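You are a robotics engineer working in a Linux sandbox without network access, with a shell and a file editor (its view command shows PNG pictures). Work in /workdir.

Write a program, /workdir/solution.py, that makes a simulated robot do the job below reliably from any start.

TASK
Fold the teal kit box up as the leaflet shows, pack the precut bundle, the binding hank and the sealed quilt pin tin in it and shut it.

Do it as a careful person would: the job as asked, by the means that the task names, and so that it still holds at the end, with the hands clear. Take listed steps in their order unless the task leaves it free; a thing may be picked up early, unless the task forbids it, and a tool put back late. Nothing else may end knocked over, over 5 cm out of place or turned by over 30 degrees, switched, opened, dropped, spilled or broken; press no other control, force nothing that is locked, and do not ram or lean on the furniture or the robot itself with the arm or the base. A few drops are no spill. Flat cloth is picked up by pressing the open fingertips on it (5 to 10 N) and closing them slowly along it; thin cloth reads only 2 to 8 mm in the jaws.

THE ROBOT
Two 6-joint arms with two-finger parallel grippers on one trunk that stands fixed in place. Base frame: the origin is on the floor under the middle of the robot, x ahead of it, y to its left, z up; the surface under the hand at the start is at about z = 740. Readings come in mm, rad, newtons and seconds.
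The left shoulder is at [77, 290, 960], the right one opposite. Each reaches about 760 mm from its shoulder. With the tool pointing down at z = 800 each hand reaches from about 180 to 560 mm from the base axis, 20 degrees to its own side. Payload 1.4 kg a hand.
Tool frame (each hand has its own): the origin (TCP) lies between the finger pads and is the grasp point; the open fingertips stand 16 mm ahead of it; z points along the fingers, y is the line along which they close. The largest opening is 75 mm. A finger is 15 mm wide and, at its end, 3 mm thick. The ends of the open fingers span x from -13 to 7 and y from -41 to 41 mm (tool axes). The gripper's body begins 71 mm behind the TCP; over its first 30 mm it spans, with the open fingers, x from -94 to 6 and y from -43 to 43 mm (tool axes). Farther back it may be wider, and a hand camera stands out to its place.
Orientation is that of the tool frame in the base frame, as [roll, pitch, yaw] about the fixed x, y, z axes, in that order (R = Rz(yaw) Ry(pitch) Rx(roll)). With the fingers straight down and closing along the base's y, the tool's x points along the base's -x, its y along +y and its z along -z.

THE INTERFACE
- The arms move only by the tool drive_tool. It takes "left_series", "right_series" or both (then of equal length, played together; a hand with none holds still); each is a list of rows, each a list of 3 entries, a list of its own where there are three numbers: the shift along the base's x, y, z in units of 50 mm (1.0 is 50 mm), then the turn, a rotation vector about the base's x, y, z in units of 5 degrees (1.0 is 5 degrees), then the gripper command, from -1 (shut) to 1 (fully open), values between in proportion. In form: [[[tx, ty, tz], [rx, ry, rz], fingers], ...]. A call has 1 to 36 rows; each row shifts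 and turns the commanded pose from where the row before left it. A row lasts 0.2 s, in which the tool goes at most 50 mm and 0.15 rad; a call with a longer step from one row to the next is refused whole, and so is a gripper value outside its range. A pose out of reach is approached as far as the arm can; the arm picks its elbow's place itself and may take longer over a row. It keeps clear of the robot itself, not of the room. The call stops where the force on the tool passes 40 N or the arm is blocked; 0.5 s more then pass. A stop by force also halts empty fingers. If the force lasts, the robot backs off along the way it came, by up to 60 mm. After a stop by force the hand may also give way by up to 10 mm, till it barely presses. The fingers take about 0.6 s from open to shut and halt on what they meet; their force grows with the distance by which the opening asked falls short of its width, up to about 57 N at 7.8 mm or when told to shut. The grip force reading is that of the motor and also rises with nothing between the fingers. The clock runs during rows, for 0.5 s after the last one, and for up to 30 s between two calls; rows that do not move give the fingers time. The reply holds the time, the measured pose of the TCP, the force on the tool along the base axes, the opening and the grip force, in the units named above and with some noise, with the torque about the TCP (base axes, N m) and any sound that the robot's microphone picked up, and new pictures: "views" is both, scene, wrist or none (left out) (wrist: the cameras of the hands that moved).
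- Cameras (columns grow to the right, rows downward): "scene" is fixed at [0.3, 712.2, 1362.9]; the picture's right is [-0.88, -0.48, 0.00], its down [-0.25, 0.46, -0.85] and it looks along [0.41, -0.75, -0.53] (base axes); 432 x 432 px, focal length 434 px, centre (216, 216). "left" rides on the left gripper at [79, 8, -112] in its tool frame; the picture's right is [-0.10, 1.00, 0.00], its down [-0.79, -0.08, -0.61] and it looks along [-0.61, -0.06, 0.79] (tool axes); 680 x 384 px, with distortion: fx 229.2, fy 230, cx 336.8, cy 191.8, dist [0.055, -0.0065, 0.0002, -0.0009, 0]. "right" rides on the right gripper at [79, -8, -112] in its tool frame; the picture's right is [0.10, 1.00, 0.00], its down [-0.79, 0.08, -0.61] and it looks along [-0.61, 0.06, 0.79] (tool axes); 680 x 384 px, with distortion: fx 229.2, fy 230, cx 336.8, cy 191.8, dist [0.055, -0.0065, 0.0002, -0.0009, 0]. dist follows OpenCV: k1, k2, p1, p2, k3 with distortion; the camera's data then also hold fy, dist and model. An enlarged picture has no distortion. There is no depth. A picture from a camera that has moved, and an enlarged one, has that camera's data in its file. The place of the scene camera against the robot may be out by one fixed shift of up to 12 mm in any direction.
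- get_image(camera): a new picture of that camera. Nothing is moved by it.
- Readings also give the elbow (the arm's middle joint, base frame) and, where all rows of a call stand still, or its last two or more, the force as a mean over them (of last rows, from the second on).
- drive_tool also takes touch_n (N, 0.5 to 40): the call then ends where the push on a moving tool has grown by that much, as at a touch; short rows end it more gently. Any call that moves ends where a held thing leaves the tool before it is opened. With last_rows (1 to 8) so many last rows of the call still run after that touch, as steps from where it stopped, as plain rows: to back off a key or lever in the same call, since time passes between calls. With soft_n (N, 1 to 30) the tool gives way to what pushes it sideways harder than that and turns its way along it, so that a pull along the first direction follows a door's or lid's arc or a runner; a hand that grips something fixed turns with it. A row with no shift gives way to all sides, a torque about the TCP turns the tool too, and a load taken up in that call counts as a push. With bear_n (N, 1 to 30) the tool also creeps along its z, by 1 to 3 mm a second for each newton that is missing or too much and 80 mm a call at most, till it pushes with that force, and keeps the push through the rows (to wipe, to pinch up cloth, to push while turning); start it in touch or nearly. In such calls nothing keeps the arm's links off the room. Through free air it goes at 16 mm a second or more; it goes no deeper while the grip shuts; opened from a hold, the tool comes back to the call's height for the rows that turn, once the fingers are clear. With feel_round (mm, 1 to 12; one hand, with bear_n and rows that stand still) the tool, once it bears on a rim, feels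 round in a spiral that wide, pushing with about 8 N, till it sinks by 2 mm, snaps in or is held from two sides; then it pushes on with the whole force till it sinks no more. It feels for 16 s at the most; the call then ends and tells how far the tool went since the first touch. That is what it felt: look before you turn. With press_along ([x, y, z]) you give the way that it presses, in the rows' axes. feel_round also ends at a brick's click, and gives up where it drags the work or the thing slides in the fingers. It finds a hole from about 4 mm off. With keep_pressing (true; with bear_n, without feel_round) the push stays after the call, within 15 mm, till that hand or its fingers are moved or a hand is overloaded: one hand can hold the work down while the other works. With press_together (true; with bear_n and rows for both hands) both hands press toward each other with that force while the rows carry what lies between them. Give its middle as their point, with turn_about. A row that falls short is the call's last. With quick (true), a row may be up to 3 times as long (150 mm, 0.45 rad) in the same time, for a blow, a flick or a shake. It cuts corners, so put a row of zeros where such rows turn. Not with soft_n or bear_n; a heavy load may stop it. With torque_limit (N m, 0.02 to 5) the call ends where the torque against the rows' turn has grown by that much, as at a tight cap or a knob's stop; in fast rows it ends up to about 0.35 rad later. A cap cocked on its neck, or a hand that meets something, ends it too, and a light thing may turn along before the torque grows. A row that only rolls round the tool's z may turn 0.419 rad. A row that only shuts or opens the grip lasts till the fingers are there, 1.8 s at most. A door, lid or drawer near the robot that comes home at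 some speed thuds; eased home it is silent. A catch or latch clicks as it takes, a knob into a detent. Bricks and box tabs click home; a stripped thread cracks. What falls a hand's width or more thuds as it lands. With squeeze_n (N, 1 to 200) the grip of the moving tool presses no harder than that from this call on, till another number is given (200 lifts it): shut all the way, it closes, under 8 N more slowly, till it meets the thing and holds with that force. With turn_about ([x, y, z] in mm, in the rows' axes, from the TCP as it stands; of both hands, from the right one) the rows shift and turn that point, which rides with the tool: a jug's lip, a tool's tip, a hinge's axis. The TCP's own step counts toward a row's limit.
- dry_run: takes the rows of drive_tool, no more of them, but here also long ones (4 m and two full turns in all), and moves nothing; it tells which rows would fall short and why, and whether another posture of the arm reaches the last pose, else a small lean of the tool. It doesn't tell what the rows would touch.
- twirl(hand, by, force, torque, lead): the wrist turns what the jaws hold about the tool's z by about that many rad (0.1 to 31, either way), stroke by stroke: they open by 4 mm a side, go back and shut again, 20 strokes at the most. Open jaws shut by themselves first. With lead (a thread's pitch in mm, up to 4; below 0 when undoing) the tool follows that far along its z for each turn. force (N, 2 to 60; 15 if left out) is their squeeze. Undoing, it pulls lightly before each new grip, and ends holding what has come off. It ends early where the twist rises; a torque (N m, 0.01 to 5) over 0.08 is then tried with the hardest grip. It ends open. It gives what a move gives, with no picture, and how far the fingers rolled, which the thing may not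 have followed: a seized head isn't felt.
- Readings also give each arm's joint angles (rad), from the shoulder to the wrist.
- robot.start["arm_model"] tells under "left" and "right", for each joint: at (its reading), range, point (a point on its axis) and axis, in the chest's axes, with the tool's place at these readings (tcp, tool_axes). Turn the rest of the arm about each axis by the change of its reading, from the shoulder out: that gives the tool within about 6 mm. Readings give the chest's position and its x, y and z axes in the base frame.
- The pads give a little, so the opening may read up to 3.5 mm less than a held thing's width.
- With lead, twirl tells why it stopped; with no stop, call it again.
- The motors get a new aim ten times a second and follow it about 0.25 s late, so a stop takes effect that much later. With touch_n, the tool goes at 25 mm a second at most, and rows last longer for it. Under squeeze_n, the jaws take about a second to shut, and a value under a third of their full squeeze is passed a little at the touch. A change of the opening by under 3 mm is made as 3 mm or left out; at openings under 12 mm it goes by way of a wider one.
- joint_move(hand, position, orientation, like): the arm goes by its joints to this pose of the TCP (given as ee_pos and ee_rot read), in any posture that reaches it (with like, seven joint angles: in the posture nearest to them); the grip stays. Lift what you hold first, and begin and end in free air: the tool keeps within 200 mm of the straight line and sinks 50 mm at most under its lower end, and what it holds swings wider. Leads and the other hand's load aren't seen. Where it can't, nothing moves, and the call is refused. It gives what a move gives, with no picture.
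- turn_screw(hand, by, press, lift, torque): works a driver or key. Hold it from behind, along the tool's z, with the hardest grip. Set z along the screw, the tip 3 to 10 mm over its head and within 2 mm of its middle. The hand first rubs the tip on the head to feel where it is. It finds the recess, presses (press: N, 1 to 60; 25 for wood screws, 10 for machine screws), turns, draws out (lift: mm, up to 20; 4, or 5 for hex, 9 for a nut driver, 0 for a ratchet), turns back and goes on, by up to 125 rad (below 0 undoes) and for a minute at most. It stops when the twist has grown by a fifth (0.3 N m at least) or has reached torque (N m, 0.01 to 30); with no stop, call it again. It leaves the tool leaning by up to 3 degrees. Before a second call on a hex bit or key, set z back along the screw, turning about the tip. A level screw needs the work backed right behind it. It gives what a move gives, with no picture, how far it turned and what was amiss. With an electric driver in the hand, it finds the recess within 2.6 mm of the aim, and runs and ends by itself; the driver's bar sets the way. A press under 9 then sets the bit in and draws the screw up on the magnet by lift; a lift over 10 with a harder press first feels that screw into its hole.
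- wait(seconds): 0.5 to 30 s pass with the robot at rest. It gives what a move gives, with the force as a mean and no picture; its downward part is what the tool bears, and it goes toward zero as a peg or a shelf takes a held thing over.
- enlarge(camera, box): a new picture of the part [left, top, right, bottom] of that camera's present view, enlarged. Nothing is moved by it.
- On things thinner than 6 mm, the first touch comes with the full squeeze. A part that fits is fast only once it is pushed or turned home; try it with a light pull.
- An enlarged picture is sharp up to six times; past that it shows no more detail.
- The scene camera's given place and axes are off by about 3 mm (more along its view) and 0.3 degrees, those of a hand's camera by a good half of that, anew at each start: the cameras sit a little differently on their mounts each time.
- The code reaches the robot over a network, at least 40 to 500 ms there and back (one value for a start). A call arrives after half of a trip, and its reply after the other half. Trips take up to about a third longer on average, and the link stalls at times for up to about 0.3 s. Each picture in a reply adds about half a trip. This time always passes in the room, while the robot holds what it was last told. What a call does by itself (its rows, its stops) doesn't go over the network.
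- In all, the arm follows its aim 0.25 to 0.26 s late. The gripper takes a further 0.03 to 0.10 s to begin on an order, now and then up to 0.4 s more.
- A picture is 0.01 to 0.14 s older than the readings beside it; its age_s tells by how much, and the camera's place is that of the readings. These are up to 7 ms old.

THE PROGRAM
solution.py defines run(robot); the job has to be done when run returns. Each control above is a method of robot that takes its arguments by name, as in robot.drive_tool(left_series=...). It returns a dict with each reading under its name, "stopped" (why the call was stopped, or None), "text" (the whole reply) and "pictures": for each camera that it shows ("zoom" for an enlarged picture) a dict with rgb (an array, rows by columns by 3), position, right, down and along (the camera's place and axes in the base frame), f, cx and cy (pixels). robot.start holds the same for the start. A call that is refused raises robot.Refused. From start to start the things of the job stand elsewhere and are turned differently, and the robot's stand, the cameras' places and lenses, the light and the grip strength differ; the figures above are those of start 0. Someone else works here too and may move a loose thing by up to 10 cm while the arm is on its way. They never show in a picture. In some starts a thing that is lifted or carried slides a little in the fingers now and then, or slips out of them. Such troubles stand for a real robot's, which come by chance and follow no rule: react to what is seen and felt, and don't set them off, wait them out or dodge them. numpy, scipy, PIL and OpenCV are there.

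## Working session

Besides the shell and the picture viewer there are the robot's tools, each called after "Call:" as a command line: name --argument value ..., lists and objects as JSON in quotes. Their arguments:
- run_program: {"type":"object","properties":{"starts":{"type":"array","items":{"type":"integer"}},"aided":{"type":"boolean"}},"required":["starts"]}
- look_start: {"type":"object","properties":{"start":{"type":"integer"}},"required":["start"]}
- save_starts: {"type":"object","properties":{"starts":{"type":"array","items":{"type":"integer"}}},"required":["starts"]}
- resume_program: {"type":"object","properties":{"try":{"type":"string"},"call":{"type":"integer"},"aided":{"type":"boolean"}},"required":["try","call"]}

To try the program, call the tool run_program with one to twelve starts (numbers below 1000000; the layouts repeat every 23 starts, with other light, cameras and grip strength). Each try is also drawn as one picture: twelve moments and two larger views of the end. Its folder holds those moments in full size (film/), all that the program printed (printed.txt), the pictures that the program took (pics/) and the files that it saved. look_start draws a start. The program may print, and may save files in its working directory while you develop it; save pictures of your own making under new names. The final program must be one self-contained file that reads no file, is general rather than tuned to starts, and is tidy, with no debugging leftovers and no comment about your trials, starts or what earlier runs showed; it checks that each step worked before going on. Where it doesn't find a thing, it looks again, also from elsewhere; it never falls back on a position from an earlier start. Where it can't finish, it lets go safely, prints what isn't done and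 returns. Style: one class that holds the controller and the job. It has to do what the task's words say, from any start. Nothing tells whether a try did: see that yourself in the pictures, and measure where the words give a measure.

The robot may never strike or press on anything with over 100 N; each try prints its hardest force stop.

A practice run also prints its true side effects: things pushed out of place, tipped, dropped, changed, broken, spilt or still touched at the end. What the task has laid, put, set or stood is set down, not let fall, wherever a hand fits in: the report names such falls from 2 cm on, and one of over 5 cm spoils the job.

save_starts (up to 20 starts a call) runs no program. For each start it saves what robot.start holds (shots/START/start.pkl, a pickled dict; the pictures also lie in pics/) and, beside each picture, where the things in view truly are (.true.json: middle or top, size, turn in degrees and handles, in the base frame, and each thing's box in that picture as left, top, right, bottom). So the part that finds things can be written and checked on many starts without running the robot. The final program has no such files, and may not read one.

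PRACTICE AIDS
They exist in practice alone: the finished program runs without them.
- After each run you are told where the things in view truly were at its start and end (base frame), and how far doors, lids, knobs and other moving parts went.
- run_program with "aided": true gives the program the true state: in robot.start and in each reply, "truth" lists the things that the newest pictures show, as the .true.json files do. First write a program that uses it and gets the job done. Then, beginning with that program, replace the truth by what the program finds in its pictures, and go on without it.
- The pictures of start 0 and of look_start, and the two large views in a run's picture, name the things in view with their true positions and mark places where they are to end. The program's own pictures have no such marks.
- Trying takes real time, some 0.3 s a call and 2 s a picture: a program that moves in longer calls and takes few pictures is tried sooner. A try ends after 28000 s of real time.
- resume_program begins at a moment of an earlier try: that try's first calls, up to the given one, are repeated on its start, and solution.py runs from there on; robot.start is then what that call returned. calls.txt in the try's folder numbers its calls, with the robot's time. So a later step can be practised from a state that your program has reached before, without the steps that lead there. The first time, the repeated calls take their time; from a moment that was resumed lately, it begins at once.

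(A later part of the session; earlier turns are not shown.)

```bash
cd /workdir && cat src/a_head.py && cat src/b_arm.py
```

```text
"""Folds the teal kit box, packs the bundle, the hank and the tin in it and shuts it.

Lengths are in mm and forces in N. The box frame lies on the table under the middle of the base panel,
with x along the width of the box (to the right, seen from its front) and y toward the lid.
"""
from collections import namedtuple
from contextlib import suppress

import cv2
import numpy as np
from scipy.optimize import least_squares
from scipy.spatial.transform import Rotation

TABLE = 740.0
UP = np.array([0.0, 0.0, 1.0])
SIDE = {'left': 1, 'right': -1}
OTHER = {'left': 'right', 'right': 'left'}
TIP = np.array([0.0, 0.0, 16.0])
DOWN = np.diag([-1.0, 1.0, -1.0])
LIMITS = np.array([[-2.583, 3.019], [-1.535, 2.059], [0.65, 3.054], [-1.535, 1.535], [0.035, 3.106], [-2.059, 2.059]])
JOINT_STIFFNESS = np.array([80, 80, 80, 10, 10, 10]) * 1000.0
JOINT_LAG = np.array([0.009, 0.023, 0.015, 0.010, 0.015, 0.013])
BACKLASH = np.array([0.003, 0.001, 0.0, 0.0, 0.002, 0.002])
BIAS_DOUBT = np.repeat([0.06, 12, 0.012, 1.5, 0.003], [6, 3, 1, 3, 3])  # joint zeros, shift, scale, camera place and turn
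LEVER = np.array([450, 450, 350, 260, 200, 130])  # roughly how far a hand moves for a radian of each joint
MOST_WIND = 0.155  # rad between a joint and its command; with more the arm counts as blocked
CREASE_STIFFNESS = 0.025  # N mm per degree and per mm of crease

Aim = namedtuple('Aim', 'tip axes gap force')
Panel = namedtuple('Panel', 'parent hinge axis outline')
View = namedtuple('View', 'camera rgb teal hidden place axes focal centre')


class Setback(Exception):
    """A step did not go as planned."""


def vec(*values):
    return np.array(values, float)


def unit(v):
    return np.asarray(v, float) / np.linalg.norm(v)


def turn(axis, angle):
    """Rotation matrices about x (0), y (1) or z (2); the angle may be an array."""
    c, s = np.cos(angle), np.sin(angle)
    i, j = (axis + 1) % 3, (axis + 2) % 3
    out = np.zeros(np.shape(angle) + (3, 3))
    out[..., axis, axis] = 1
    out[..., i, i] = out[..., j, j] = c
    out[..., j, i], out[..., i, j] = s, -s
    return out


def spin(rotation_vector):
    return Rotation.from_rotvec(rotation_vector).as_matrix()


def twist(axes, reference):
    """The rotation vector that takes reference to axes."""
    return Rotation.from_matrix(axes @ np.swapaxes(reference, -1, -2)).as_rotvec()


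def wrap(degrees, period=360):
    return (degrees + period / 2) % period - period / 2


def leaning(heading, lean, roll=0):
    """Tool axes: the fingers point toward heading, lean degrees off plumb; at roll 0 the camera trails."""
    return turn(2, np.radians(heading)) @ turn(1, -np.radians(lean)) @ turn(2, np.radians(roll)) @ DOWN


def sided(side, point, axes):
    """A point and tool axes that are given for the left half of the box, mirrored for the right half."""
    s = SIDE[side]
    return vec(s, 1, 1) * point, np.diag([s, 1, 1]) @ axes @ np.diag([1, s, 1])


def die_cut():
    """The panels of the blank, each with its crease and its outline (anticlockwise) as it lies flat."""
    def both(half):
        return np.array(half + [(-x, y) for x, y in half[::-1]])

    def flipped(outline, sx, sy=1):
        return (np.array(outline) * (sx, sy))[::sx * sy]

    ear = [(95, 61.8), (145.3, 61.8), (149.3, 66.2), (149.3, 99), (124.3, 112.7), (95, 114.7)]
    wing = [(87, 119.5), (97.5, 121.7), (107.5, 129), (120.5, 145), (135.7, 167.5), (135.7, 207), (87, 224)]
    outer = [(98.2, -59), (104, -60.3), (156.4, -60.3), (156.4, 60.3), (104, 60.3), (98.2, 59)]
    top = [(156.4, -56), (163.1, -56), (163.1, 56), (156.4, 56)]
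    inner = [(163.1, -56), (219, -53.3), (219, 53.3), (163.1, 56)]
    panels = {
        'base': Panel(None, None, None, both([(98.2, -59), (98.2, 59)])),
        'front': Panel('base', (0, -59), (-1, 0),
                       both([(4, -107.3), (8.6, -110.6), (10.5, -116.5), (95.5, -116.5), (95.5, -59)])),
        'back': Panel('base', (0, 59), (1, 0), both([(95.3, 59), (95.3, 117.2)])),
        'lid': Panel('back', (0, 117.2), (1, 0), both([(87.3, 117.2), (87.3, 231.7)])),
        'tuck': Panel('lid', (0, 231.7), (1, 0),
                      both([(82.5, 231.7), (82.5, 261), (80.8, 269.4), (76, 276.6), (69, 281.3), (60.5, 283)]))}
    for side, sx in (('left', -1), ('right', 1)):
        for name, parent, x, outline, sy in (
                ('front ear', 'front', 95, ear, -1), ('back ear', 'back', 95, ear, 1), ('wing', 'lid', 87, wing, 1),
                ('outer', 'base', 98.2, outer, 1), ('top', f'{side} outer', 156.4, top, 1),
                ('inner', f'{side} top', 163.1, inner, 1)):
            panels[f'{side} {name}'] = Panel(parent, (sx * x, 0), (0, -sx), flipped(outline, sx, sy))
    return panels


def rim_points(step=5):
    """Points along the outline of every panel: the panel's number, x, y and the outward normal."""
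    rows = []
    for number, panel in enumerate(PANELS.values()):
        for a, b in zip(panel.outline, np.roll(panel.outline, -1, 0)):
            count, way = max(1, round(np.linalg.norm(b - a) / step)), unit(b - a)
            rows += [(number, *(a + (b - a) * (i + 0.5) / count), way[1], -way[0]) for i in range(count)]
    return np.array(rows)


def project(view, points):
    """Pixels and depths of points."""
    local = (points - view.place) @ view.axes
    return view.centre + view.focal * local[..., :2] / np.maximum(local[..., 2:], 1), local[..., 2]


def sample(image, pixels, outside=0):
    pixels = np.clip(pixels, -9, 9000).astype(np.float32).reshape(len(pixels), -1, 2)
    return cv2.remap(image, pixels, None, cv2.INTER_LINEAR, borderValue=outside).squeeze()


def nudged(view, change):
    """A view whose camera is shifted and then turned about its own place."""
    return view._replace(place=view.place + change[:3], axes=spin(change[3:]) @ view.axes)


PANELS = die_cut()
RIM = rim_points()


class KitBoxPacker:
    def __init__(self, robot):
        self.robot = robot
        self.reading = robot.start
        self.lead = {hand: np.zeros(6) for hand in SIDE}
        self.command = {hand: self.joints(hand) for hand in SIDE}
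        self.target = {hand: self.joints(hand) for hand in SIDE}
        self.gap = {hand: self.reading[hand + '_gripper_width'] for hand in SIDE}
        self.force = {hand: np.zeros(3) for hand in SIDE}
        self.lag = {hand: np.array([-JOINT_LAG, JOINT_LAG]) for hand in SIDE}
        self.bias = {hand: np.zeros(len(BIAS_DOUBT)) for hand in SIDE}
        self.mounts = {hand: self.mount(hand) for hand in SIDE}
        self.box = None
        self.fold = {name: 0.0 for name in PANELS if name != 'base'}
        self.random = np.random.default_rng(0)

    # ---------------------------------------------------------------- kinematics

    @staticmethod
    def chain(hand, q):
        """Joint places, joint axes, TCP and tool axes of the nominal arm; q may be a stack."""
        s = SIDE[hand]
        q = np.moveaxis(np.asarray(q), -1, 0)
        frame = turn(2, -s * q[0])
        place = vec(60, 300 * s, 960) + 0 * frame[..., 0]
        places, axes = [place], [-s * frame[..., 2]]
        for link, axis, sign, angle in (((20, 0, 0), 1, 1, q[1] - np.pi / 2), ((264, 0, 0), 1, 1, q[2] - np.pi / 2),
                                        ((60, 0, -245), 1, 1, q[3]), ((0, 0, -74), 0, s, q[4] - np.pi / 2),
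                                        ((0, 0, 0), 2, s, q[5])):
            place = place + frame @ link
            places.append(place)
            axes.append(sign * frame[..., axis])
            frame = frame @ turn(axis, sign * angle)
        return np.stack(places, -2), np.stack(axes, -2), place + frame @ (-44.1, 0, -166.3), frame @ DOWN

    def forward(self, hand, q, bias=None):
        """Where the fingertips truly are at these joint readings, and the tool axes."""
        bias = self.bias[hand] if bias is None else bias
        _, _, tcp, axes = self.chain(hand, q + bias[:6])
        return tcp + bias[6:9] + bias[9] * (tcp - (400, 0, 800)) + axes @ TIP, axes

    def inverse(self, hand, tip, axes):
        """The joint readings for a fingertip pose, or None where the arm does not reach it."""
        s, bias = SIDE[hand], self.bias[hand]
        tcp = tip - axes @ TIP - bias[6:9]
        wrist = tcp - bias[9] * (tcp - (400, 0, 800)) - axes @ (44.1, 0, 166.3) - (60, 300 * s, 960)
        heading = np.arctan2(wrist[1], wrist[0])
        m = turn(2, -heading) @ axes @ DOWN
        pitch = np.arctan2(m[0, 2], m[2, 2])
        out, up = np.hypot(*wrist[:2]) - 20 + 74 * np.sin(pitch), wrist[2] + 74 * np.cos(pitch)
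        upper, fore = 264, np.hypot(60, 245)
        bend = (out ** 2 + up ** 2 - upper ** 2 - fore ** 2) / (2 * upper * fore)
        if abs(bend) > 0.995:
            return None
        bend = np.arccos(bend)
        shoulder = np.pi / 2 - np.arctan2(up, out) - np.arctan2(fore * np.sin(bend), upper + fore * np.cos(bend))
        elbow = np.pi / 2 + bend - np.arctan2(245, 60)
        q = vec(-s * heading, shoulder, elbow, pitch - shoulder - elbow + np.pi,
                np.pi / 2 - s * np.arcsin(np.clip(m[1, 2], -1, 1)), s * np.arctan2(m[1, 0], m[1, 1])) - bias[:6]
        return q if self.joint_room(q) > 0.03 else None

    @staticmethod
    def joint_room(q):
        return -1 if q is None else min((q - LIMITS[:, 0]).min(), (LIMITS[:, 1] - q).min())

    def reach(self, hand, aim):
        q = self.inverse(hand, aim.tip, aim.axes)
        if q is None:
            raise Setback(f'the {hand} hand does not reach {aim.tip.round()}')
        return q

    def jacobian(self, hand, q):
        places, axes, tcp, tool = self.chain(hand, q + self.bias[hand][:6])
        return np.cross(axes, tcp + tool @ TIP - places)

    def compliance(self, hand):
        """How far the fingertips give way, in mm per N."""
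        jacobian = self.jacobian(hand, self.target[hand])
        return jacobian.T @ (jacobian / JOINT_STIFFNESS[:, None])

    def joints(self, hand):
        return np.delete(np.array(self.reading[hand + '_joint angles'], float), 2) - BACKLASH * np.sign(self.lead[hand])

    def tip(self, hand):
        return self.forward(hand, self.joints(hand))[0]

    def aimed(self, hand, shift=0.0, **changes):
        """The present aim of a hand, shifted or otherwise changed."""
        tip, axes = self.forward(hand, self.target[hand])
        return Aim(tip + shift, axes, self.gap[hand], self.force[hand])._replace(**changes)

    # ---------------------------------------------------------------- motion

    def call(self, tool, **arguments):
        reply = getattr(self.robot, tool)(**arguments)
        if 'left_joint angles' in reply:
            self.reading = reply
        return reply

    def motor_aims(self, hand, path, free):
        """Joint commands for a path of (joints, gap, force), leading by the joints' friction and by the force."""
        def loaded(q, force):
            wind = self.jacobian(hand, q) @ force / JOINT_STIFFNESS
            return q + wind / max(1, (np.abs(wind) / (MOST_WIND - JOINT_LAG)).max())

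        start = self.joints(hand) if free else loaded(self.target[hand], self.force[hand])
        wanted = np.array([start] + [loaded(q, force) for q, _, force in path])
        commands, heading = wanted[1:].copy(), np.zeros(6, int)
        if free:
            self.lead[hand] = np.clip(self.command[hand] - start, *self.lag[hand])
        for j in range(6):
            way = np.sign(np.diff(wanted[:, j]))
            cuts = [0] + [i for i in range(1, len(way)) if way[i] != way[i - 1]] + [len(way)]
            for a, b in zip(cuts, cuts[1:]):
                run = wanted[b, j] - wanted[a, j]
                if abs(run) > (0.0015 if j < 3 else 0.003):
                    heading[j] = np.sign(run)
                    self.lead[hand][j] = self.lag[hand][int(run > 0), j]
                commands[a:b, j] += self.lead[hand][j]
        return np.clip(commands, LIMITS[:, 0] + 0.005, LIMITS[:, 1] - 0.005), heading

    def play(self, paths, free=False, **options):
        """Drives paths of (joints, gap, force) of equal length; free moves also teach the joints' friction."""
        plans = {hand: self.motor_aims(hand, path, free) for hand, path in paths.items()}
        rows, states = {hand: [] for hand in paths}, {hand: [] for hand in paths}
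        now = {hand: self.command[hand] for hand in paths}
        for i in range(len(next(iter(paths.values())))):
            ends = {hand: self.chain(hand, np.array([now[hand], plans[hand][0][i]]))[2:] for hand in paths}
            parts = 1 + int(max(max(np.linalg.norm(p[1] - p[0]) / 45, np.linalg.norm(twist(r[1], r[0])) / 0.135)
                                for p, r in ends.values()))
            for hand, path in paths.items():
                steps = np.linspace(now[hand], plans[hand][0][i], parts + 1)
                _, _, tcp, axes = self.chain(hand, steps)
                for k in range(parts):
                    rows[hand].append([((tcp[k + 1] - tcp[k]) / 50).tolist(),
                                       (np.degrees(twist(axes[k + 1], axes[k])) / 5).tolist(),
                                       float(np.clip(path[i][1] / 37.5 - 1, -1, 1))])
                    states[hand].append((steps[k + 1], *path[i]))
                now[hand] = steps[-1]
        count = len(next(iter(rows.values())))
        for a in range(0, count, 36):
            reply = self.call('drive_tool', **{f'{hand}_series': rows[hand][a:a + 36] for hand in rows}, **options)
            for hand in rows:
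                self.command[hand], self.target[hand], self.gap[hand], self.force[hand] = states[hand][:a + 36][-1]
            if reply['stopped'] or 'out of reach' in reply['text']:
                self.resume_after_stop(rows)
                raise Setback(f'a move was cut short ({reply["stopped"] or "out of reach"})')
        if free:
            for hand, (_, heading) in plans.items():
                trail = self.command[hand] - self.joints(hand)
                for j in np.flatnonzero(heading):
                    lag = self.lag[hand][(heading[j] + 1) // 2]
                    lag[j] += 0.5 * np.clip(trail[j] - lag[j], -0.012, 0.012)

    def resume_after_stop(self, hands):
        for hand in hands:
            self.force[hand], self.lead[hand] = np.zeros(3), np.zeros(6)
            self.command[hand], self.target[hand] = self.joints(hand), self.joints(hand)

    def move(self, speed=80, free=False, **ways):
        """Straight moves through the aims given for either hand or both; other arguments go to drive_tool."""
        options = {key: ways.pop(key) for key in list(ways) if key not in SIDE}
        ways = {hand: [self.aimed(hand)] + (way if isinstance(way, list) else [way]) for hand, way in ways.items()}
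        paths = {hand: [] for hand in ways}
        for k in range(len(next(iter(ways.values()))) - 1):
            legs = {hand: (way[k], way[k + 1], twist(way[k + 1].axes, way[k].axes)) for hand, way in ways.items()}
            count = 1 + int(max(max(np.linalg.norm(b.tip - a.tip) / (0.2 * speed), np.linalg.norm(swing) / 0.1,
                                    np.linalg.norm(b.force - a.force) / 4, abs(b.gap - a.gap) / 8) for a, b, swing in legs.values()))
            for hand, (a, b, swing) in legs.items():
                for t in np.arange(1, count + 1) / count:
                    q = self.reach(hand, a._replace(tip=a.tip + t * (b.tip - a.tip), axes=spin(t * swing) @ a.axes))
                    paths[hand].append((q, a.gap + t * (b.gap - a.gap), a.force + t * (b.force - a.force)))
        self.play(paths, free, **options)

    def grip(self, hand, gap, squeeze=20):
        """Opens or shuts the fingers on the spot and gives the opening that they come to."""
        row = [[0, 0, 0], [0, 0, 0], gap / 37.5 - 1]
        self.gap[hand] = gap
        return self.call('drive_tool', **{f'{hand}_series': [row, row]}, squeeze_n=squeeze)[hand + '_gripper_width']

    def settle(self, hand, within=1.2):
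        """Takes out what is left of the lag of a hand that is in free air."""
        for _ in range(2):
            if np.linalg.norm(self.tip(hand) - self.aimed(hand).tip) > within:
                self.move(free=True, **{hand: self.aimed(hand)})

    def push_along(self, hand, stations, most=6.0, speed=60, within=2.5):
        """Follows aims that each carry an expected force, and adds to it where the hand falls behind."""
        extra, offset = 0.0, np.zeros(3)
        for aim in stations + stations[-1:] * 3:
            way = unit(aim.force)
            self.move(speed, **{hand: aim._replace(tip=aim.tip + offset, force=aim.force + extra * way)})
            error, give = aim.tip - self.tip(hand), self.compliance(hand) @ way
            self.trace(hand, aim, extra, offset)
            if aim is stations[-1] and abs(error @ way) < within:
                break
            more = error @ way / (way @ give)
            extra = np.clip(extra + 0.8 * more, -0.9 * np.linalg.norm(aim.force), most)
            offset = np.clip(offset + 0.6 * (error - more * give), -10, 10)

    # ---------------------------------------------------------------- the box and the room

    def box_frame(self, box=None):
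        x, y, yaw = self.box if box is None else box
        return vec(x, y, TABLE), turn(2, np.radians(yaw))

    def panel_frames(self, folds=None):
        """For each panel the rotation and shift that take its flat outline to its place in the box frame."""
        angles, frames = self.fold | (folds or {}), {'base': (np.eye(3), np.zeros(3))}
        for name, panel in list(PANELS.items())[1:]:
            about = int(panel.axis[0] == 0)
            swing, hinge = turn(about, panel.axis[about] * np.radians(angles[name])), vec(*panel.hinge, 1.5)
            axes, shift = frames[panel.parent]
            frames[name] = axes @ swing, axes @ (hinge - swing @ hinge) + shift
        return frames

    def on_panel(self, name, point, folds=None):
        """A point of the flat blank, and the inner face's normal there, in the box frame."""
        axes, shift = self.panel_frames(folds)[name]
        return axes @ point + shift, axes[:, 2]

    def aim(self, point, axes, gap=0.0, force=(0, 0, 0)):
        """An aim given in the box frame."""
        origin, frame = self.box_frame()
        return Aim(origin + frame @ point, frame @ axes, gap, frame @ np.array(force, float))

    def in_box(self, point):
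        origin, frame = self.box_frame()
        return (point - origin) @ frame

    def spheres(self, hand, q, gap):
        """Spheres that cover a hand and its arm, for a stack of joint readings: centres and radii."""
        cover = [(x, y, -91, 22) for x in (-82, -48, -15) for y in (-25, 0, 25)]
        cover += [(-44, 0, -125, 32), (-44, 0, -160, 32), (-44, 0, -195, 34), (79, 0, -128, 23)]
        cover += [(x, 0, -135, 14) for x in (0, 25, 50)]
        for x, z, radius in ((0, -4, 5), (-4, -15, 9), (-2, -30, 8), (-20, -28, 8), (-2, -46, 10), (-22, -46, 12),
                             (-42, -46, 8), (-3, -63, 12), (-30, -64, 12), (-58, -62, 10), (-78, -66, 8), (-96, -70, 8)):
            cover += [(x, s * (gap / 2 + radius / 2), z, radius) for s in (1, -1)]
        cover = np.array(cover, float)
        tip, axes = self.forward(hand, q)
        places, joint_axes = self.chain(hand, q + self.bias[hand][:6])[:2]
        motor = places[:, 4] + 68 * SIDE[hand] * joint_axes[:, 4]
        forearm = places[:, 3] - places[:, 2]
        elbow = places[:, 2] + 0.05 * forearm - 0.2 * np.cross(joint_axes[:, 2], forearm)
        along = np.linspace(0, 1, 7)[:, None]
        links = [a[:, None] * (1 - part) + b[:, None] * part for a, b, part in (
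            (places[:, 1], places[:, 2], along), (elbow, places[:, 3], along),
            (places[:, 3], places[:, 4], along[::3]), (places[:, 3], motor, along[2::2]))]
        return (np.concatenate([tip[:, None] + cover[:, :3] @ np.swapaxes(axes, 1, 2)] + links, 1),
                np.r_[cover[:, 3], np.repeat([44, 38, 35, 40], [7, 7, 3, 3])])

    def clearances(self, hand, q, gap):
        """For a stack of joint readings, each sphere's room to the box, to the furniture and to the other arm."""
        centres, radii = self.spheres(hand, q, gap)
        x, y, z = np.moveaxis(centres, -1, 0)
        stand = np.maximum(690 - x, z - 1100)
        pole = np.hypot(x, y) - 90
        platform = np.maximum(x - 170, z - 900)
        furniture = np.minimum.reduce([z - TABLE - 18, stand, pole, np.where(radii == 44, 99, platform)])
        card = np.full(x.shape, 200.0)
        if self.box is not None:
            local = self.in_box(centres)
            for name, (axes, shift) in self.panel_frames().items():
                outline = PANELS[name].outline
                flat = (local - shift) @ axes
                beyond = np.maximum(np.maximum(vec(*outline.min(0), 0) - flat, flat - vec(*outline.max(0), 3)), 0)
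                card = np.minimum(card, np.linalg.norm(beyond, axis=-1))
        other, sizes = self.spheres(OTHER[hand], self.target[OTHER[hand]][None], self.gap[OTHER[hand]])
        squares = (centres ** 2).sum(-1)[..., None] + (other[0] ** 2).sum(-1) - 2 * centres @ other[0].T
        arm = (np.sqrt(np.maximum(squares, 0)) - sizes).min(-1) - 22
        return np.stack([card, furniture, arm], 1) - radii

    def way_out(self, hand, q, gap):
        """Small steps that lead from a posture into free air."""
        steps = [q]
        while len(steps) < 30 and self.clearances(hand, steps[-1][None], gap).min() < 24:
            tries = steps[-1:]
            for size in (1, 0.3):
                tries = tries[0] - steps[-1] + size * 5 * self.random.normal(size=(70, 6)) / LEVER
                tries = steps[-1] + tries * 12 / np.linalg.norm(tries * LEVER, axis=1)[:, None]
                tries = np.clip(tries, LIMITS[:, 0] + 0.04, LIMITS[:, 1] - 0.04)
                tries = tries[np.argsort(np.exp(-self.clearances(hand, tries, gap) / 7).sum((1, 2)))]
            steps.append(tries[0])
        return steps

    def route(self, hand, goal, gap):
        """A short joint path to the goal that keeps clear of everything."""
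        def sampled(corners, step):
            return np.concatenate([np.linspace(a, b, 2 + int(np.linalg.norm((b - a) * LEVER) / step))[1:]
                                   for a, b in zip(corners, corners[1:])])

        def is_clear(*corners):
            ends = [(q, self.clearances(hand, q[None], gap).min(2) - 1) for q in (corners[0], corners[-1])]
            for step in (70, 14):
                q = sampled(corners, step)
                needs = [room + 0.1 * np.linalg.norm((q - end) * LEVER, axis=1)[:, None] for end, room in ends]
                if (self.clearances(hand, q, gap).min(2) < np.minimum(np.minimum(*needs), 14)).any():
                    return False
            return True

        if is_clear(self.target[hand], goal):
            return sampled([self.target[hand], goal], 42)
        out, back = self.way_out(hand, self.target[hand], gap), self.way_out(hand, goal, gap)[::-1]
        places = self.random.uniform((240, -50, 830), (520, 400, 1040), (200, 3)) * (1, SIDE[hand], 1)
        stops = [self.inverse(hand, place, self.natural(hand, place, *self.random.uniform((0, -90), (55, 90)))) for place in places]
        stops = [q for q in stops if q is not None]
        detours = [[]] + [[q] for q in stops] + [[a, b] for a in stops[:25] for b in stops[25:50]]
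        detours.sort(key=lambda via: np.linalg.norm(np.diff([out[-1], *via, back[0]], axis=0) * LEVER, axis=1).sum())
        for via in detours:
            if is_clear(out[-1], *via, back[0]):
                return sampled([*out[:-1:2], out[-1], *via, *back[:-1:2], goal], 42)
        raise Setback(f'no clear way for the {hand} hand')

    def travel(self, hand, aim):
        """Goes to an aim in free air round whatever is in the way."""
        path = self.route(hand, self.reach(hand, aim), max(aim.gap, self.gap[hand]))
        self.play({hand: [(q, aim.gap, np.zeros(3)) for q in [*path, path[-1], path[-1]]]}, free=True)

    @staticmethod
    def natural(hand, point, lean, roll=0):
        """Tool axes that point away from the hand's own shoulder."""
        return leaning(np.degrees(np.arctan2(point[1] - 300 * SIDE[hand], point[0] - 60)), lean, roll)

    def park(self, hand):
        """Takes a hand to its own side, from where its camera overlooks the table."""
        self.travel(hand, Aim(vec(330, 300 * SIDE[hand], 920), leaning(-50 * SIDE[hand], 0), 0.0, np.zeros(3)))

    def approach(self, hand, aim, way=25.0):
        """Comes to an aim in free air along the fingers."""
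        aim = aim._replace(force=np.zeros(3))
        self.travel(hand, aim._replace(tip=aim.tip - way * aim.axes[:, 2]))
        self.move(50, free=True, **{hand: aim})
        self.settle(hand)

    def back_out(self, hand, way=35.0):
        self.withdraw(hand, -way * self.aimed(hand).axes[:, 2] @ self.box_frame()[1])

    def withdraw(self, hand, shift, **changes):
        """Lets the force go and moves off by a shift in the box frame."""
        here = self.tip(hand) - self.aimed(hand).tip
        slack = dict(force=np.zeros(3), **changes)
        self.move(**{hand: [self.aimed(hand, here, **slack), self.aimed(hand, here + self.box_frame()[1] @ shift, **slack)]})
```

```bash
cd /workdir && cat src/c_see.py
```

```text
    # ---------------------------------------------------------------- seeing the card

    def mount(self, hand):
        """The place and axes of a hand's camera from its fingertips, as the robot gives them."""
        picture = (self.robot.start.get('pictures') or {}).get(hand) or self.call('get_image', camera=hand)['pictures'][hand]
        tool = Rotation.from_euler('xyz', self.reading[hand + '_ee_rot']).as_matrix()
        axes = np.column_stack([picture[key] for key in ('right', 'down', 'along')])
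        return (np.array(picture['position']) - self.reading[hand + '_ee_pos']) @ tool - TIP, tool.T @ axes

    def camera_pose(self, hand, q, bias=None):
        bias = self.bias[hand] if bias is None else bias
        tip, tool = self.forward(hand, q, bias)
        return tip + tool @ (self.mounts[hand][0] + bias[10:13]), tool @ spin(bias[13:]) @ self.mounts[hand][1]

    def see(self, *cameras):
        views = []
        for camera in cameras:
            for _ in range(4):
                before = [self.joints(hand) for hand in SIDE if hand == camera]
                picture = self.call('get_image', camera=camera)['pictures'][camera]
                if not before or np.abs(self.joints(camera) - before[0]).max() < 0.0025:
                    break
                self.call('wait', seconds=0.5)
            views.append(self.view(camera, picture))
        return views

    def view(self, camera, picture):
        """A picture without distortion, with how teal each pixel is and which ones the arms hide."""
        rgb, focal, centre = picture['rgb'], picture['f'], vec(picture['cx'], picture['cy']) - 0.5
        hidden = np.zeros(rgb.shape[:2], np.uint8)
        if picture.get('dist') is not None:
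            ideal = np.array([[focal, 0, centre[0]], [0, focal, centre[1]], [0, 0, 1]])
            lens = ideal + np.diag([0, picture['fy'] - focal, 0])
            rgb, inside = (cv2.undistort(image, lens, np.array(picture['dist'], float), None, ideal) for image in (rgb, hidden + 9))
            hidden = cv2.dilate((inside < 9).astype(np.uint8), np.ones((5, 5)))
        if camera in SIDE:
            place, axes = self.camera_pose(camera, self.joints(camera))
        else:
            place, axes = np.array(picture['position']), np.column_stack([picture[key] for key in ('right', 'down', 'along')])
        red, green, blue = np.moveaxis(cv2.GaussianBlur(rgb.astype(np.float32), (0, 0), 0.6), -1, 0)
        teal = (np.minimum(green, 1.15 * blue) - red) / (green + 25)
        view = View(camera, rgb, teal, hidden, place, axes, focal, centre)
        hidden[self.arms_in(view, {hand: self.joints(hand) for hand in SIDE}) & (teal < 0.2)] = 1
        return view

    def arms_in(self, view, postures):
        arms = np.zeros(view.teal.shape, np.uint8)
        for hand, q in postures.items():
            centres, radii = self.spheres(hand, q[None], self.gap[hand])
            for pixel, depth, radius in zip(*project(view, centres[0]), radii + (6 if hand == view.camera else 14)):
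                if depth > 1.3 * radius and np.abs(pixel).max() < 3000:
                    cv2.circle(arms, tuple(pixel.astype(int).tolist()), int(view.focal * radius / depth), 1, -1)
        return arms > 0

    def placed_panels(self, box, folds):
        """Rotations and shifts, stacked, that take the flat panels to their places in the base frame."""
        origin, frame = self.box_frame(box)
        axes, shifts = map(np.array, zip(*self.panel_frames(folds).values()))
        return frame @ axes, origin + shifts @ frame.T

    @staticmethod
    def faces_seen(view, axes, shifts):
        """For each panel the height in the flat blank of the face that is turned to the camera."""
        return 3.0 * (np.einsum('ij,ij->i', view.place - shifts, axes[..., 2]) > 1.5)

    def silhouette(self, view, axes, shifts, scale=1):
        mask = np.zeros([size // scale for size in view.teal.shape], np.uint8)
        for panel, turned, shift, face in zip(PANELS.values(), axes, shifts, self.faces_seen(view, axes, shifts)):
            corners = panel.outline @ turned[:, :2].T + shift + face * turned[:, 2]
            depth = (corners - view.place) @ view.axes[:, 2] - 15
            if depth.min() < 0:
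                cut = [[a] * bool(da > 0) + [a + (b - a) * da / (da - db)] * bool(da * db < 0)
                       for a, b, da, db in zip(corners, np.roll(corners, -1, 0), depth, np.roll(depth, -1) + 1e-9)]
                corners = np.array(sum(cut, []))
            if len(corners):
                pixels = (project(view, corners)[0] + 0.5) / scale - 0.5
                cv2.fillPoly(mask, [np.round(pixels * 8).astype(np.int32)], 1, shift=3)
        return mask

    def match_rim(self, view, axes, shifts, span):
        """Finds the teal's edge within span pixels of the model's silhouette.

        Gives the panel and flat point of each match, its pixel and the edge's normal there.
        """
        panel = RIM[:, 0].astype(int)
        flat = np.column_stack([RIM[:, 1:3], self.faces_seen(view, axes, shifts)[panel]])
        steps = flat, flat + RIM[:, [4, 3, 3]] * (-1, 1, 0), flat + RIM[:, [3, 4, 4]] * (1, 1, 0)
        (pixel, depth), (ahead, _), (beyond, _) = (
            project(view, np.einsum('nij,nj->ni', axes[panel], points) + shifts[panel]) for points in steps)
        normal = (ahead - pixel)[:, ::-1] * (1, -1)
        normal *= (np.sign(((beyond - pixel) * normal).sum(1)) / (np.linalg.norm(normal, axis=1) + 1e-9))[:, None]

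        def across(image, offsets, outside=0):
            return sample(image, pixel[:, None] + normal[:, None] * offsets[:, None], outside)

        covered = across(self.silhouette(view, axes, shifts), vec(2, 3.5, 5)).any(1)
        offsets = np.arange(-span - 1, span + 1.1, 0.25)
        profile = across(view.teal, offsets, np.nan)
        drop = np.nan_to_num(profile[:, :-8] - profile[:, 8:]) * (across(view.hidden, offsets[4:-4], 1) == 0)
        best = np.argmax(drop * np.exp(-0.5 * (offsets[4:-4] / span) ** 2), 1)
        good = (depth > 30) & ~covered & (drop[np.arange(len(best)), best] > 0.11) & (across(view.hidden, vec(-2, 2), 1) == 0).all(1)
        return panel[good], flat[good], (pixel + normal * offsets[4:-4][best, None])[good], normal[good]

    def fit(self, views, doubts, box_doubt=(8, 8, 3), camera_doubt=2.5, spans=(12, 7, 4, 3)):
        """Fits the box's pose, the creases named in doubts and the cameras' poses to the teal's edges.

        Doubts are in mm and degrees. Gives the pose, the creases, the views as corrected and the misfits.
        """
        camera_doubts = np.repeat([camera_doubt, camera_doubt / 300], 3)
        scale = np.concatenate([box_doubt, list(doubts.values())] + [camera_doubts] * len(views))
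        first = 3 + len(doubts)

        def unpack(x):
            x = x * scale
            return (self.box + x[:3], {name: self.fold[name] + change for name, change in zip(doubts, x[3:])},
                    [nudged(view, change) for view, change in zip(views, x[first:].reshape(-1, 6))])

        def misfits(x):
            box, folds, cameras = unpack(x)
            axes, shifts = self.placed_panels(box, folds)
            return np.concatenate([
                ((project(view, np.einsum('nij,nj->ni', axes[panel], flat) + shifts[panel])[0] - pixel) * normal).sum(1)
                for view, (panel, flat, pixel, normal) in zip(cameras, matches)])

        x = np.zeros(len(scale))
        for span in spans:
            box, folds, cameras = unpack(x)
            matches = [self.match_rim(view, *self.placed_panels(box, folds), span) for view in cameras]
            here = misfits(x)
            slopes = np.column_stack([(misfits(x + 1e-3 * step) - here) / 1e-3 for step in np.eye(len(x))])
            change = np.zeros(len(x))
            for width in span * vec(1, 0.5, 0.25, 0.17, 0.17):
                weighted = slopes.T / (1 + ((here + slopes @ change) / width) ** 2) / (0.5 * span) ** 2
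                change = -np.linalg.solve(weighted @ slopes + np.eye(len(x)), weighted @ here + x)
            x = x + change
        spread = np.sqrt(np.diag(np.linalg.inv(weighted @ slopes + np.eye(len(x))))) * scale
        return *unpack(x), misfits(x), spread

    @staticmethod
    def evidence(view):
        """For each pixel: 1 where it shows the card, -1 where it does not and 0 where that is unknown."""
        return np.clip((view.teal - 0.17) / 0.06, -1, 1) * (view.hidden == 0)

    def search(self, views, doubts, box_doubt):
        """Tries out poses and creases, one at a time, for the silhouette that covers the teal best."""
        shrunk = [cv2.resize(self.evidence(view), None, fx=0.25, fy=0.25, interpolation=cv2.INTER_AREA) for view in views]
        start, scale = np.r_[self.box, [self.fold[name] for name in doubts]], np.r_[box_doubt, list(doubts.values())]

        def cover(x):
            placed = self.placed_panels(x[:3], dict(zip(doubts, x[3:])))
            return sum((self.silhouette(view, *placed, 4) * image).sum() for view, image in zip(views, shrunk)) \
                - 2 * (((x - start) / scale) ** 2).sum()

        x = start
        for share in (3, 2, 1, 0.5):
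            for step in np.diag(scale)[np.argsort(-np.r_[0, 0, 0, scale[3:]], kind='stable')]:
                count = 1 + 2 * int(max(3, share * step.sum() / 4))
                x = max((x + t * step for t in np.linspace(-share, share, count)), key=cover)
        self.box = x[:3]
        self.fold.update(zip(doubts, x[3:]))

    def find_blank(self, views):
        """Slides and turns the flat blank's shape over the teal as it lies on the table."""
        cell, half = 5, 60
        grid = np.stack(np.meshgrid(np.arange(-30, 1000, cell), np.arange(-650, 650, cell), TABLE + 3.0), -1)[:, :, 0]
        teal = 0
        for view in views:
            pixel, depth = project(view, grid)
            teal = teal + sample(self.evidence(view), pixel) * (depth > 30)
        found = []
        for yaw in range(-180, 180, 4):
            shape = np.zeros((2 * half + 1,) * 2, np.float32)
            for panel in PANELS.values():
                cv2.fillPoly(shape, [np.round(panel.outline @ turn(2, np.radians(yaw))[:2, :2].T / cell + half).astype(np.int32)], 1)
            _, score, _, (column, row) = cv2.minMaxLoc(cv2.matchTemplate(teal.astype(np.float32), shape, cv2.TM_CCORR))
            found.append((score / shape.sum(), *grid[row + half, column + half, :2], yaw))
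        if max(found)[0] < 0.3:
            raise Setback('the blank is not to be seen')
        self.box = np.array(max(found)[1:])

    def survey_poses(self, hand, count):
        """Postures of an arm, as unlike as may be, in which its camera sees the blank from near by."""
        middle, options = self.aim(vec(0, 50, 0), DOWN).tip, []
        for _ in range(4000):
            tip = self.random.uniform((280, -100, 815), (590, 240, 890)) * (1, SIDE[hand], 1)
            axes = turn(2, self.random.uniform(-1.3, 1.3)) @ self.natural(hand, tip, *self.random.uniform((0, -100), (58, 100)))
            sight = unit(middle - tip - axes @ self.mounts[hand][0])
            if sight @ axes @ self.mounts[hand][1] @ unit((0, -0.2, 1)) > 0.88 and sight[2] < -0.55:
                q = self.inverse(hand, tip, axes)
                if self.joint_room(q) > 0.12 and self.clearances(hand, q[None], 0).min() > 35:
                    options.append(q)
        poses = sorted(options, key=lambda q: self.camera_pose(hand, q)[1][2, 2])[:1]
        while 0 < len(poses) < count:
            poses.append(max(options, key=lambda q: min(np.linalg.norm((q - p) * (3, 3, 3, 1.5, 1.5, 1)) for p in poses)))
        return poses[:1] + sorted(poses[1:], key=lambda q: q[5])

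    def calibrate(self):
        """Learns how each arm's true pose differs from its readings, from pictures of the flat blank."""
        guess, sightings = self.box.copy(), {hand: [] for hand in SIDE}
        scale = np.r_[7, 7, 1, BIAS_DOUBT, BIAS_DOUBT]

        def misfits(x):
            origin, frame = self.box_frame(guess + x[:3] * scale[:3])
            rows = [np.zeros((0, 6))]
            for hand, bias in zip(SIDE, (x * scale)[3:].reshape(2, -1)):
                if sightings[hand]:
                    q, places, axes = map(np.array, zip(*sightings[hand]))
                    place, turned = self.camera_pose(hand, q, bias)
                    swing = twist(frame @ axes, turned)
                    rows.append(np.hstack([origin + places @ frame.T - place + np.cross(swing, 150 * turned[..., 2]), 200 * swing]))
            return np.concatenate(rows)

        x = np.zeros(len(scale))
        for hand in SIDE:
            for q in self.survey_poses(hand, 11):
                self.travel(hand, Aim(*self.forward(hand, q), 0.0, np.zeros(3)))
                views = self.see(hand)
                self.search(views, {}, (15, 15, 4))
                _, _, (view,), errors, spread = self.fit(views, {}, (0.01,) * 3, 25, (20, 14, 10, 7, 4, 3, 3))
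                if (np.abs(errors) < 1).sum() > max(90, 0.75 * len(errors)):
                    sightings[hand].append((self.joints(hand), self.in_box(view.place), self.box_frame()[1].T @ view.axes))
                    x = least_squares(lambda x: np.r_[misfits(x).ravel(), x], x, loss='soft_l1', f_scale=1.5, max_nfev=8).x
                    self.bias = dict(zip(SIDE, (x * scale)[3:].reshape(2, -1)))
                self.box = guess + x[:3] * scale[:3]
            self.park(hand)
        errors = np.linalg.norm(misfits(x), axis=1)
        self.log('calibrated', [len(s) for s in sightings.values()], np.sort(errors), self.box, self.bias)
        if min(map(len, sightings.values())) < 6 or np.percentile(errors, 80) > 5:
            raise Setback('the pictures of the blank do not agree')

    def viewpoints(self, hand, point, count):
        """Postures of an arm, picked at random, in which its camera has a point in view ahead of the fingers."""
        options = []
        for _ in range(150 * count):
            heading, dip, roll, far = self.random.uniform((-180, 42, -110, 230), (180, 88, 110, 400))
            sight = leaning(heading, 90 - dip, roll)
            axes = sight @ turn(1, np.radians(18))
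            q = self.inverse(hand, point - far * sight[:, 2] - axes @ self.mounts[hand][0], axes)
            if self.joint_room(q) > 0.12 and self.clearances(hand, q[None], self.gap[hand]).min() > 50:
                options.append(q)
            if len(options) == count:
                break
        return options

    def take_stand(self, hand, doubts, box_doubt, earlier):
        """Moves a hand to where its picture will tell most about the box, beyond what earlier views tell."""
        placed = self.placed_panels(self.box, {})
        middles = [axes[:, :2] @ panel.outline.mean(0) + shift
                   for (name, panel), axes, shift in zip(PANELS.items(), *placed) if name == 'base' or name in doubts]

        def imagined(q):
            view = View(hand, None, np.zeros((340, 620)), None, *self.camera_pose(hand, q), 229, vec(310, 170))
            return view._replace(teal=self.silhouette(view, *placed).astype(np.float32),
                                 hidden=self.arms_in(view, self.target | {hand: q}).astype(np.uint8))

        def cost(q):
            spread = self.fit(earlier + [imagined(q)], doubts, box_doubt, 1.5, (4,))[-1]
            return np.log(spread ** 2 + 1).sum() + np.linalg.norm((q - self.target[hand]) * LEVER) / 800

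        for q in sorted(self.viewpoints(hand, np.mean(middles, 0), 24), key=cost)[:3]:
            with suppress(Setback):
                self.travel(hand, Aim(*self.forward(hand, q), self.gap[hand], np.zeros(3)))
                return [imagined(q)]
        return []

    def inspect(self, *hands, box=(8, 8, 4), doubts=None):
        """Looks at the box with free hands, from well chosen places."""
        earlier = []
        for hand in hands:
            earlier += self.take_stand(hand, doubts or {}, box, earlier)
        return self.look(*hands, box=box, doubts=doubts)

    def look(self, *cameras, box=(6, 6, 2), doubts=None):
        """Brings the pose of the box and its creases up to date; doubts says how far off they may be."""
        views, doubts = self.see(*cameras), doubts or {}
        self.search(views, {name: doubt for name, doubt in doubts.items() if doubt > 4}, box)
        self.box, folds, views, errors, spread = self.fit(views, doubts, box, 1.5, (8, 5, 3, 3))
        self.fold.update(folds)
        self.log('  seen', len(errors), (np.abs(errors) < 1).mean().round(2), spread[:3 + len(doubts)])
        return views
```

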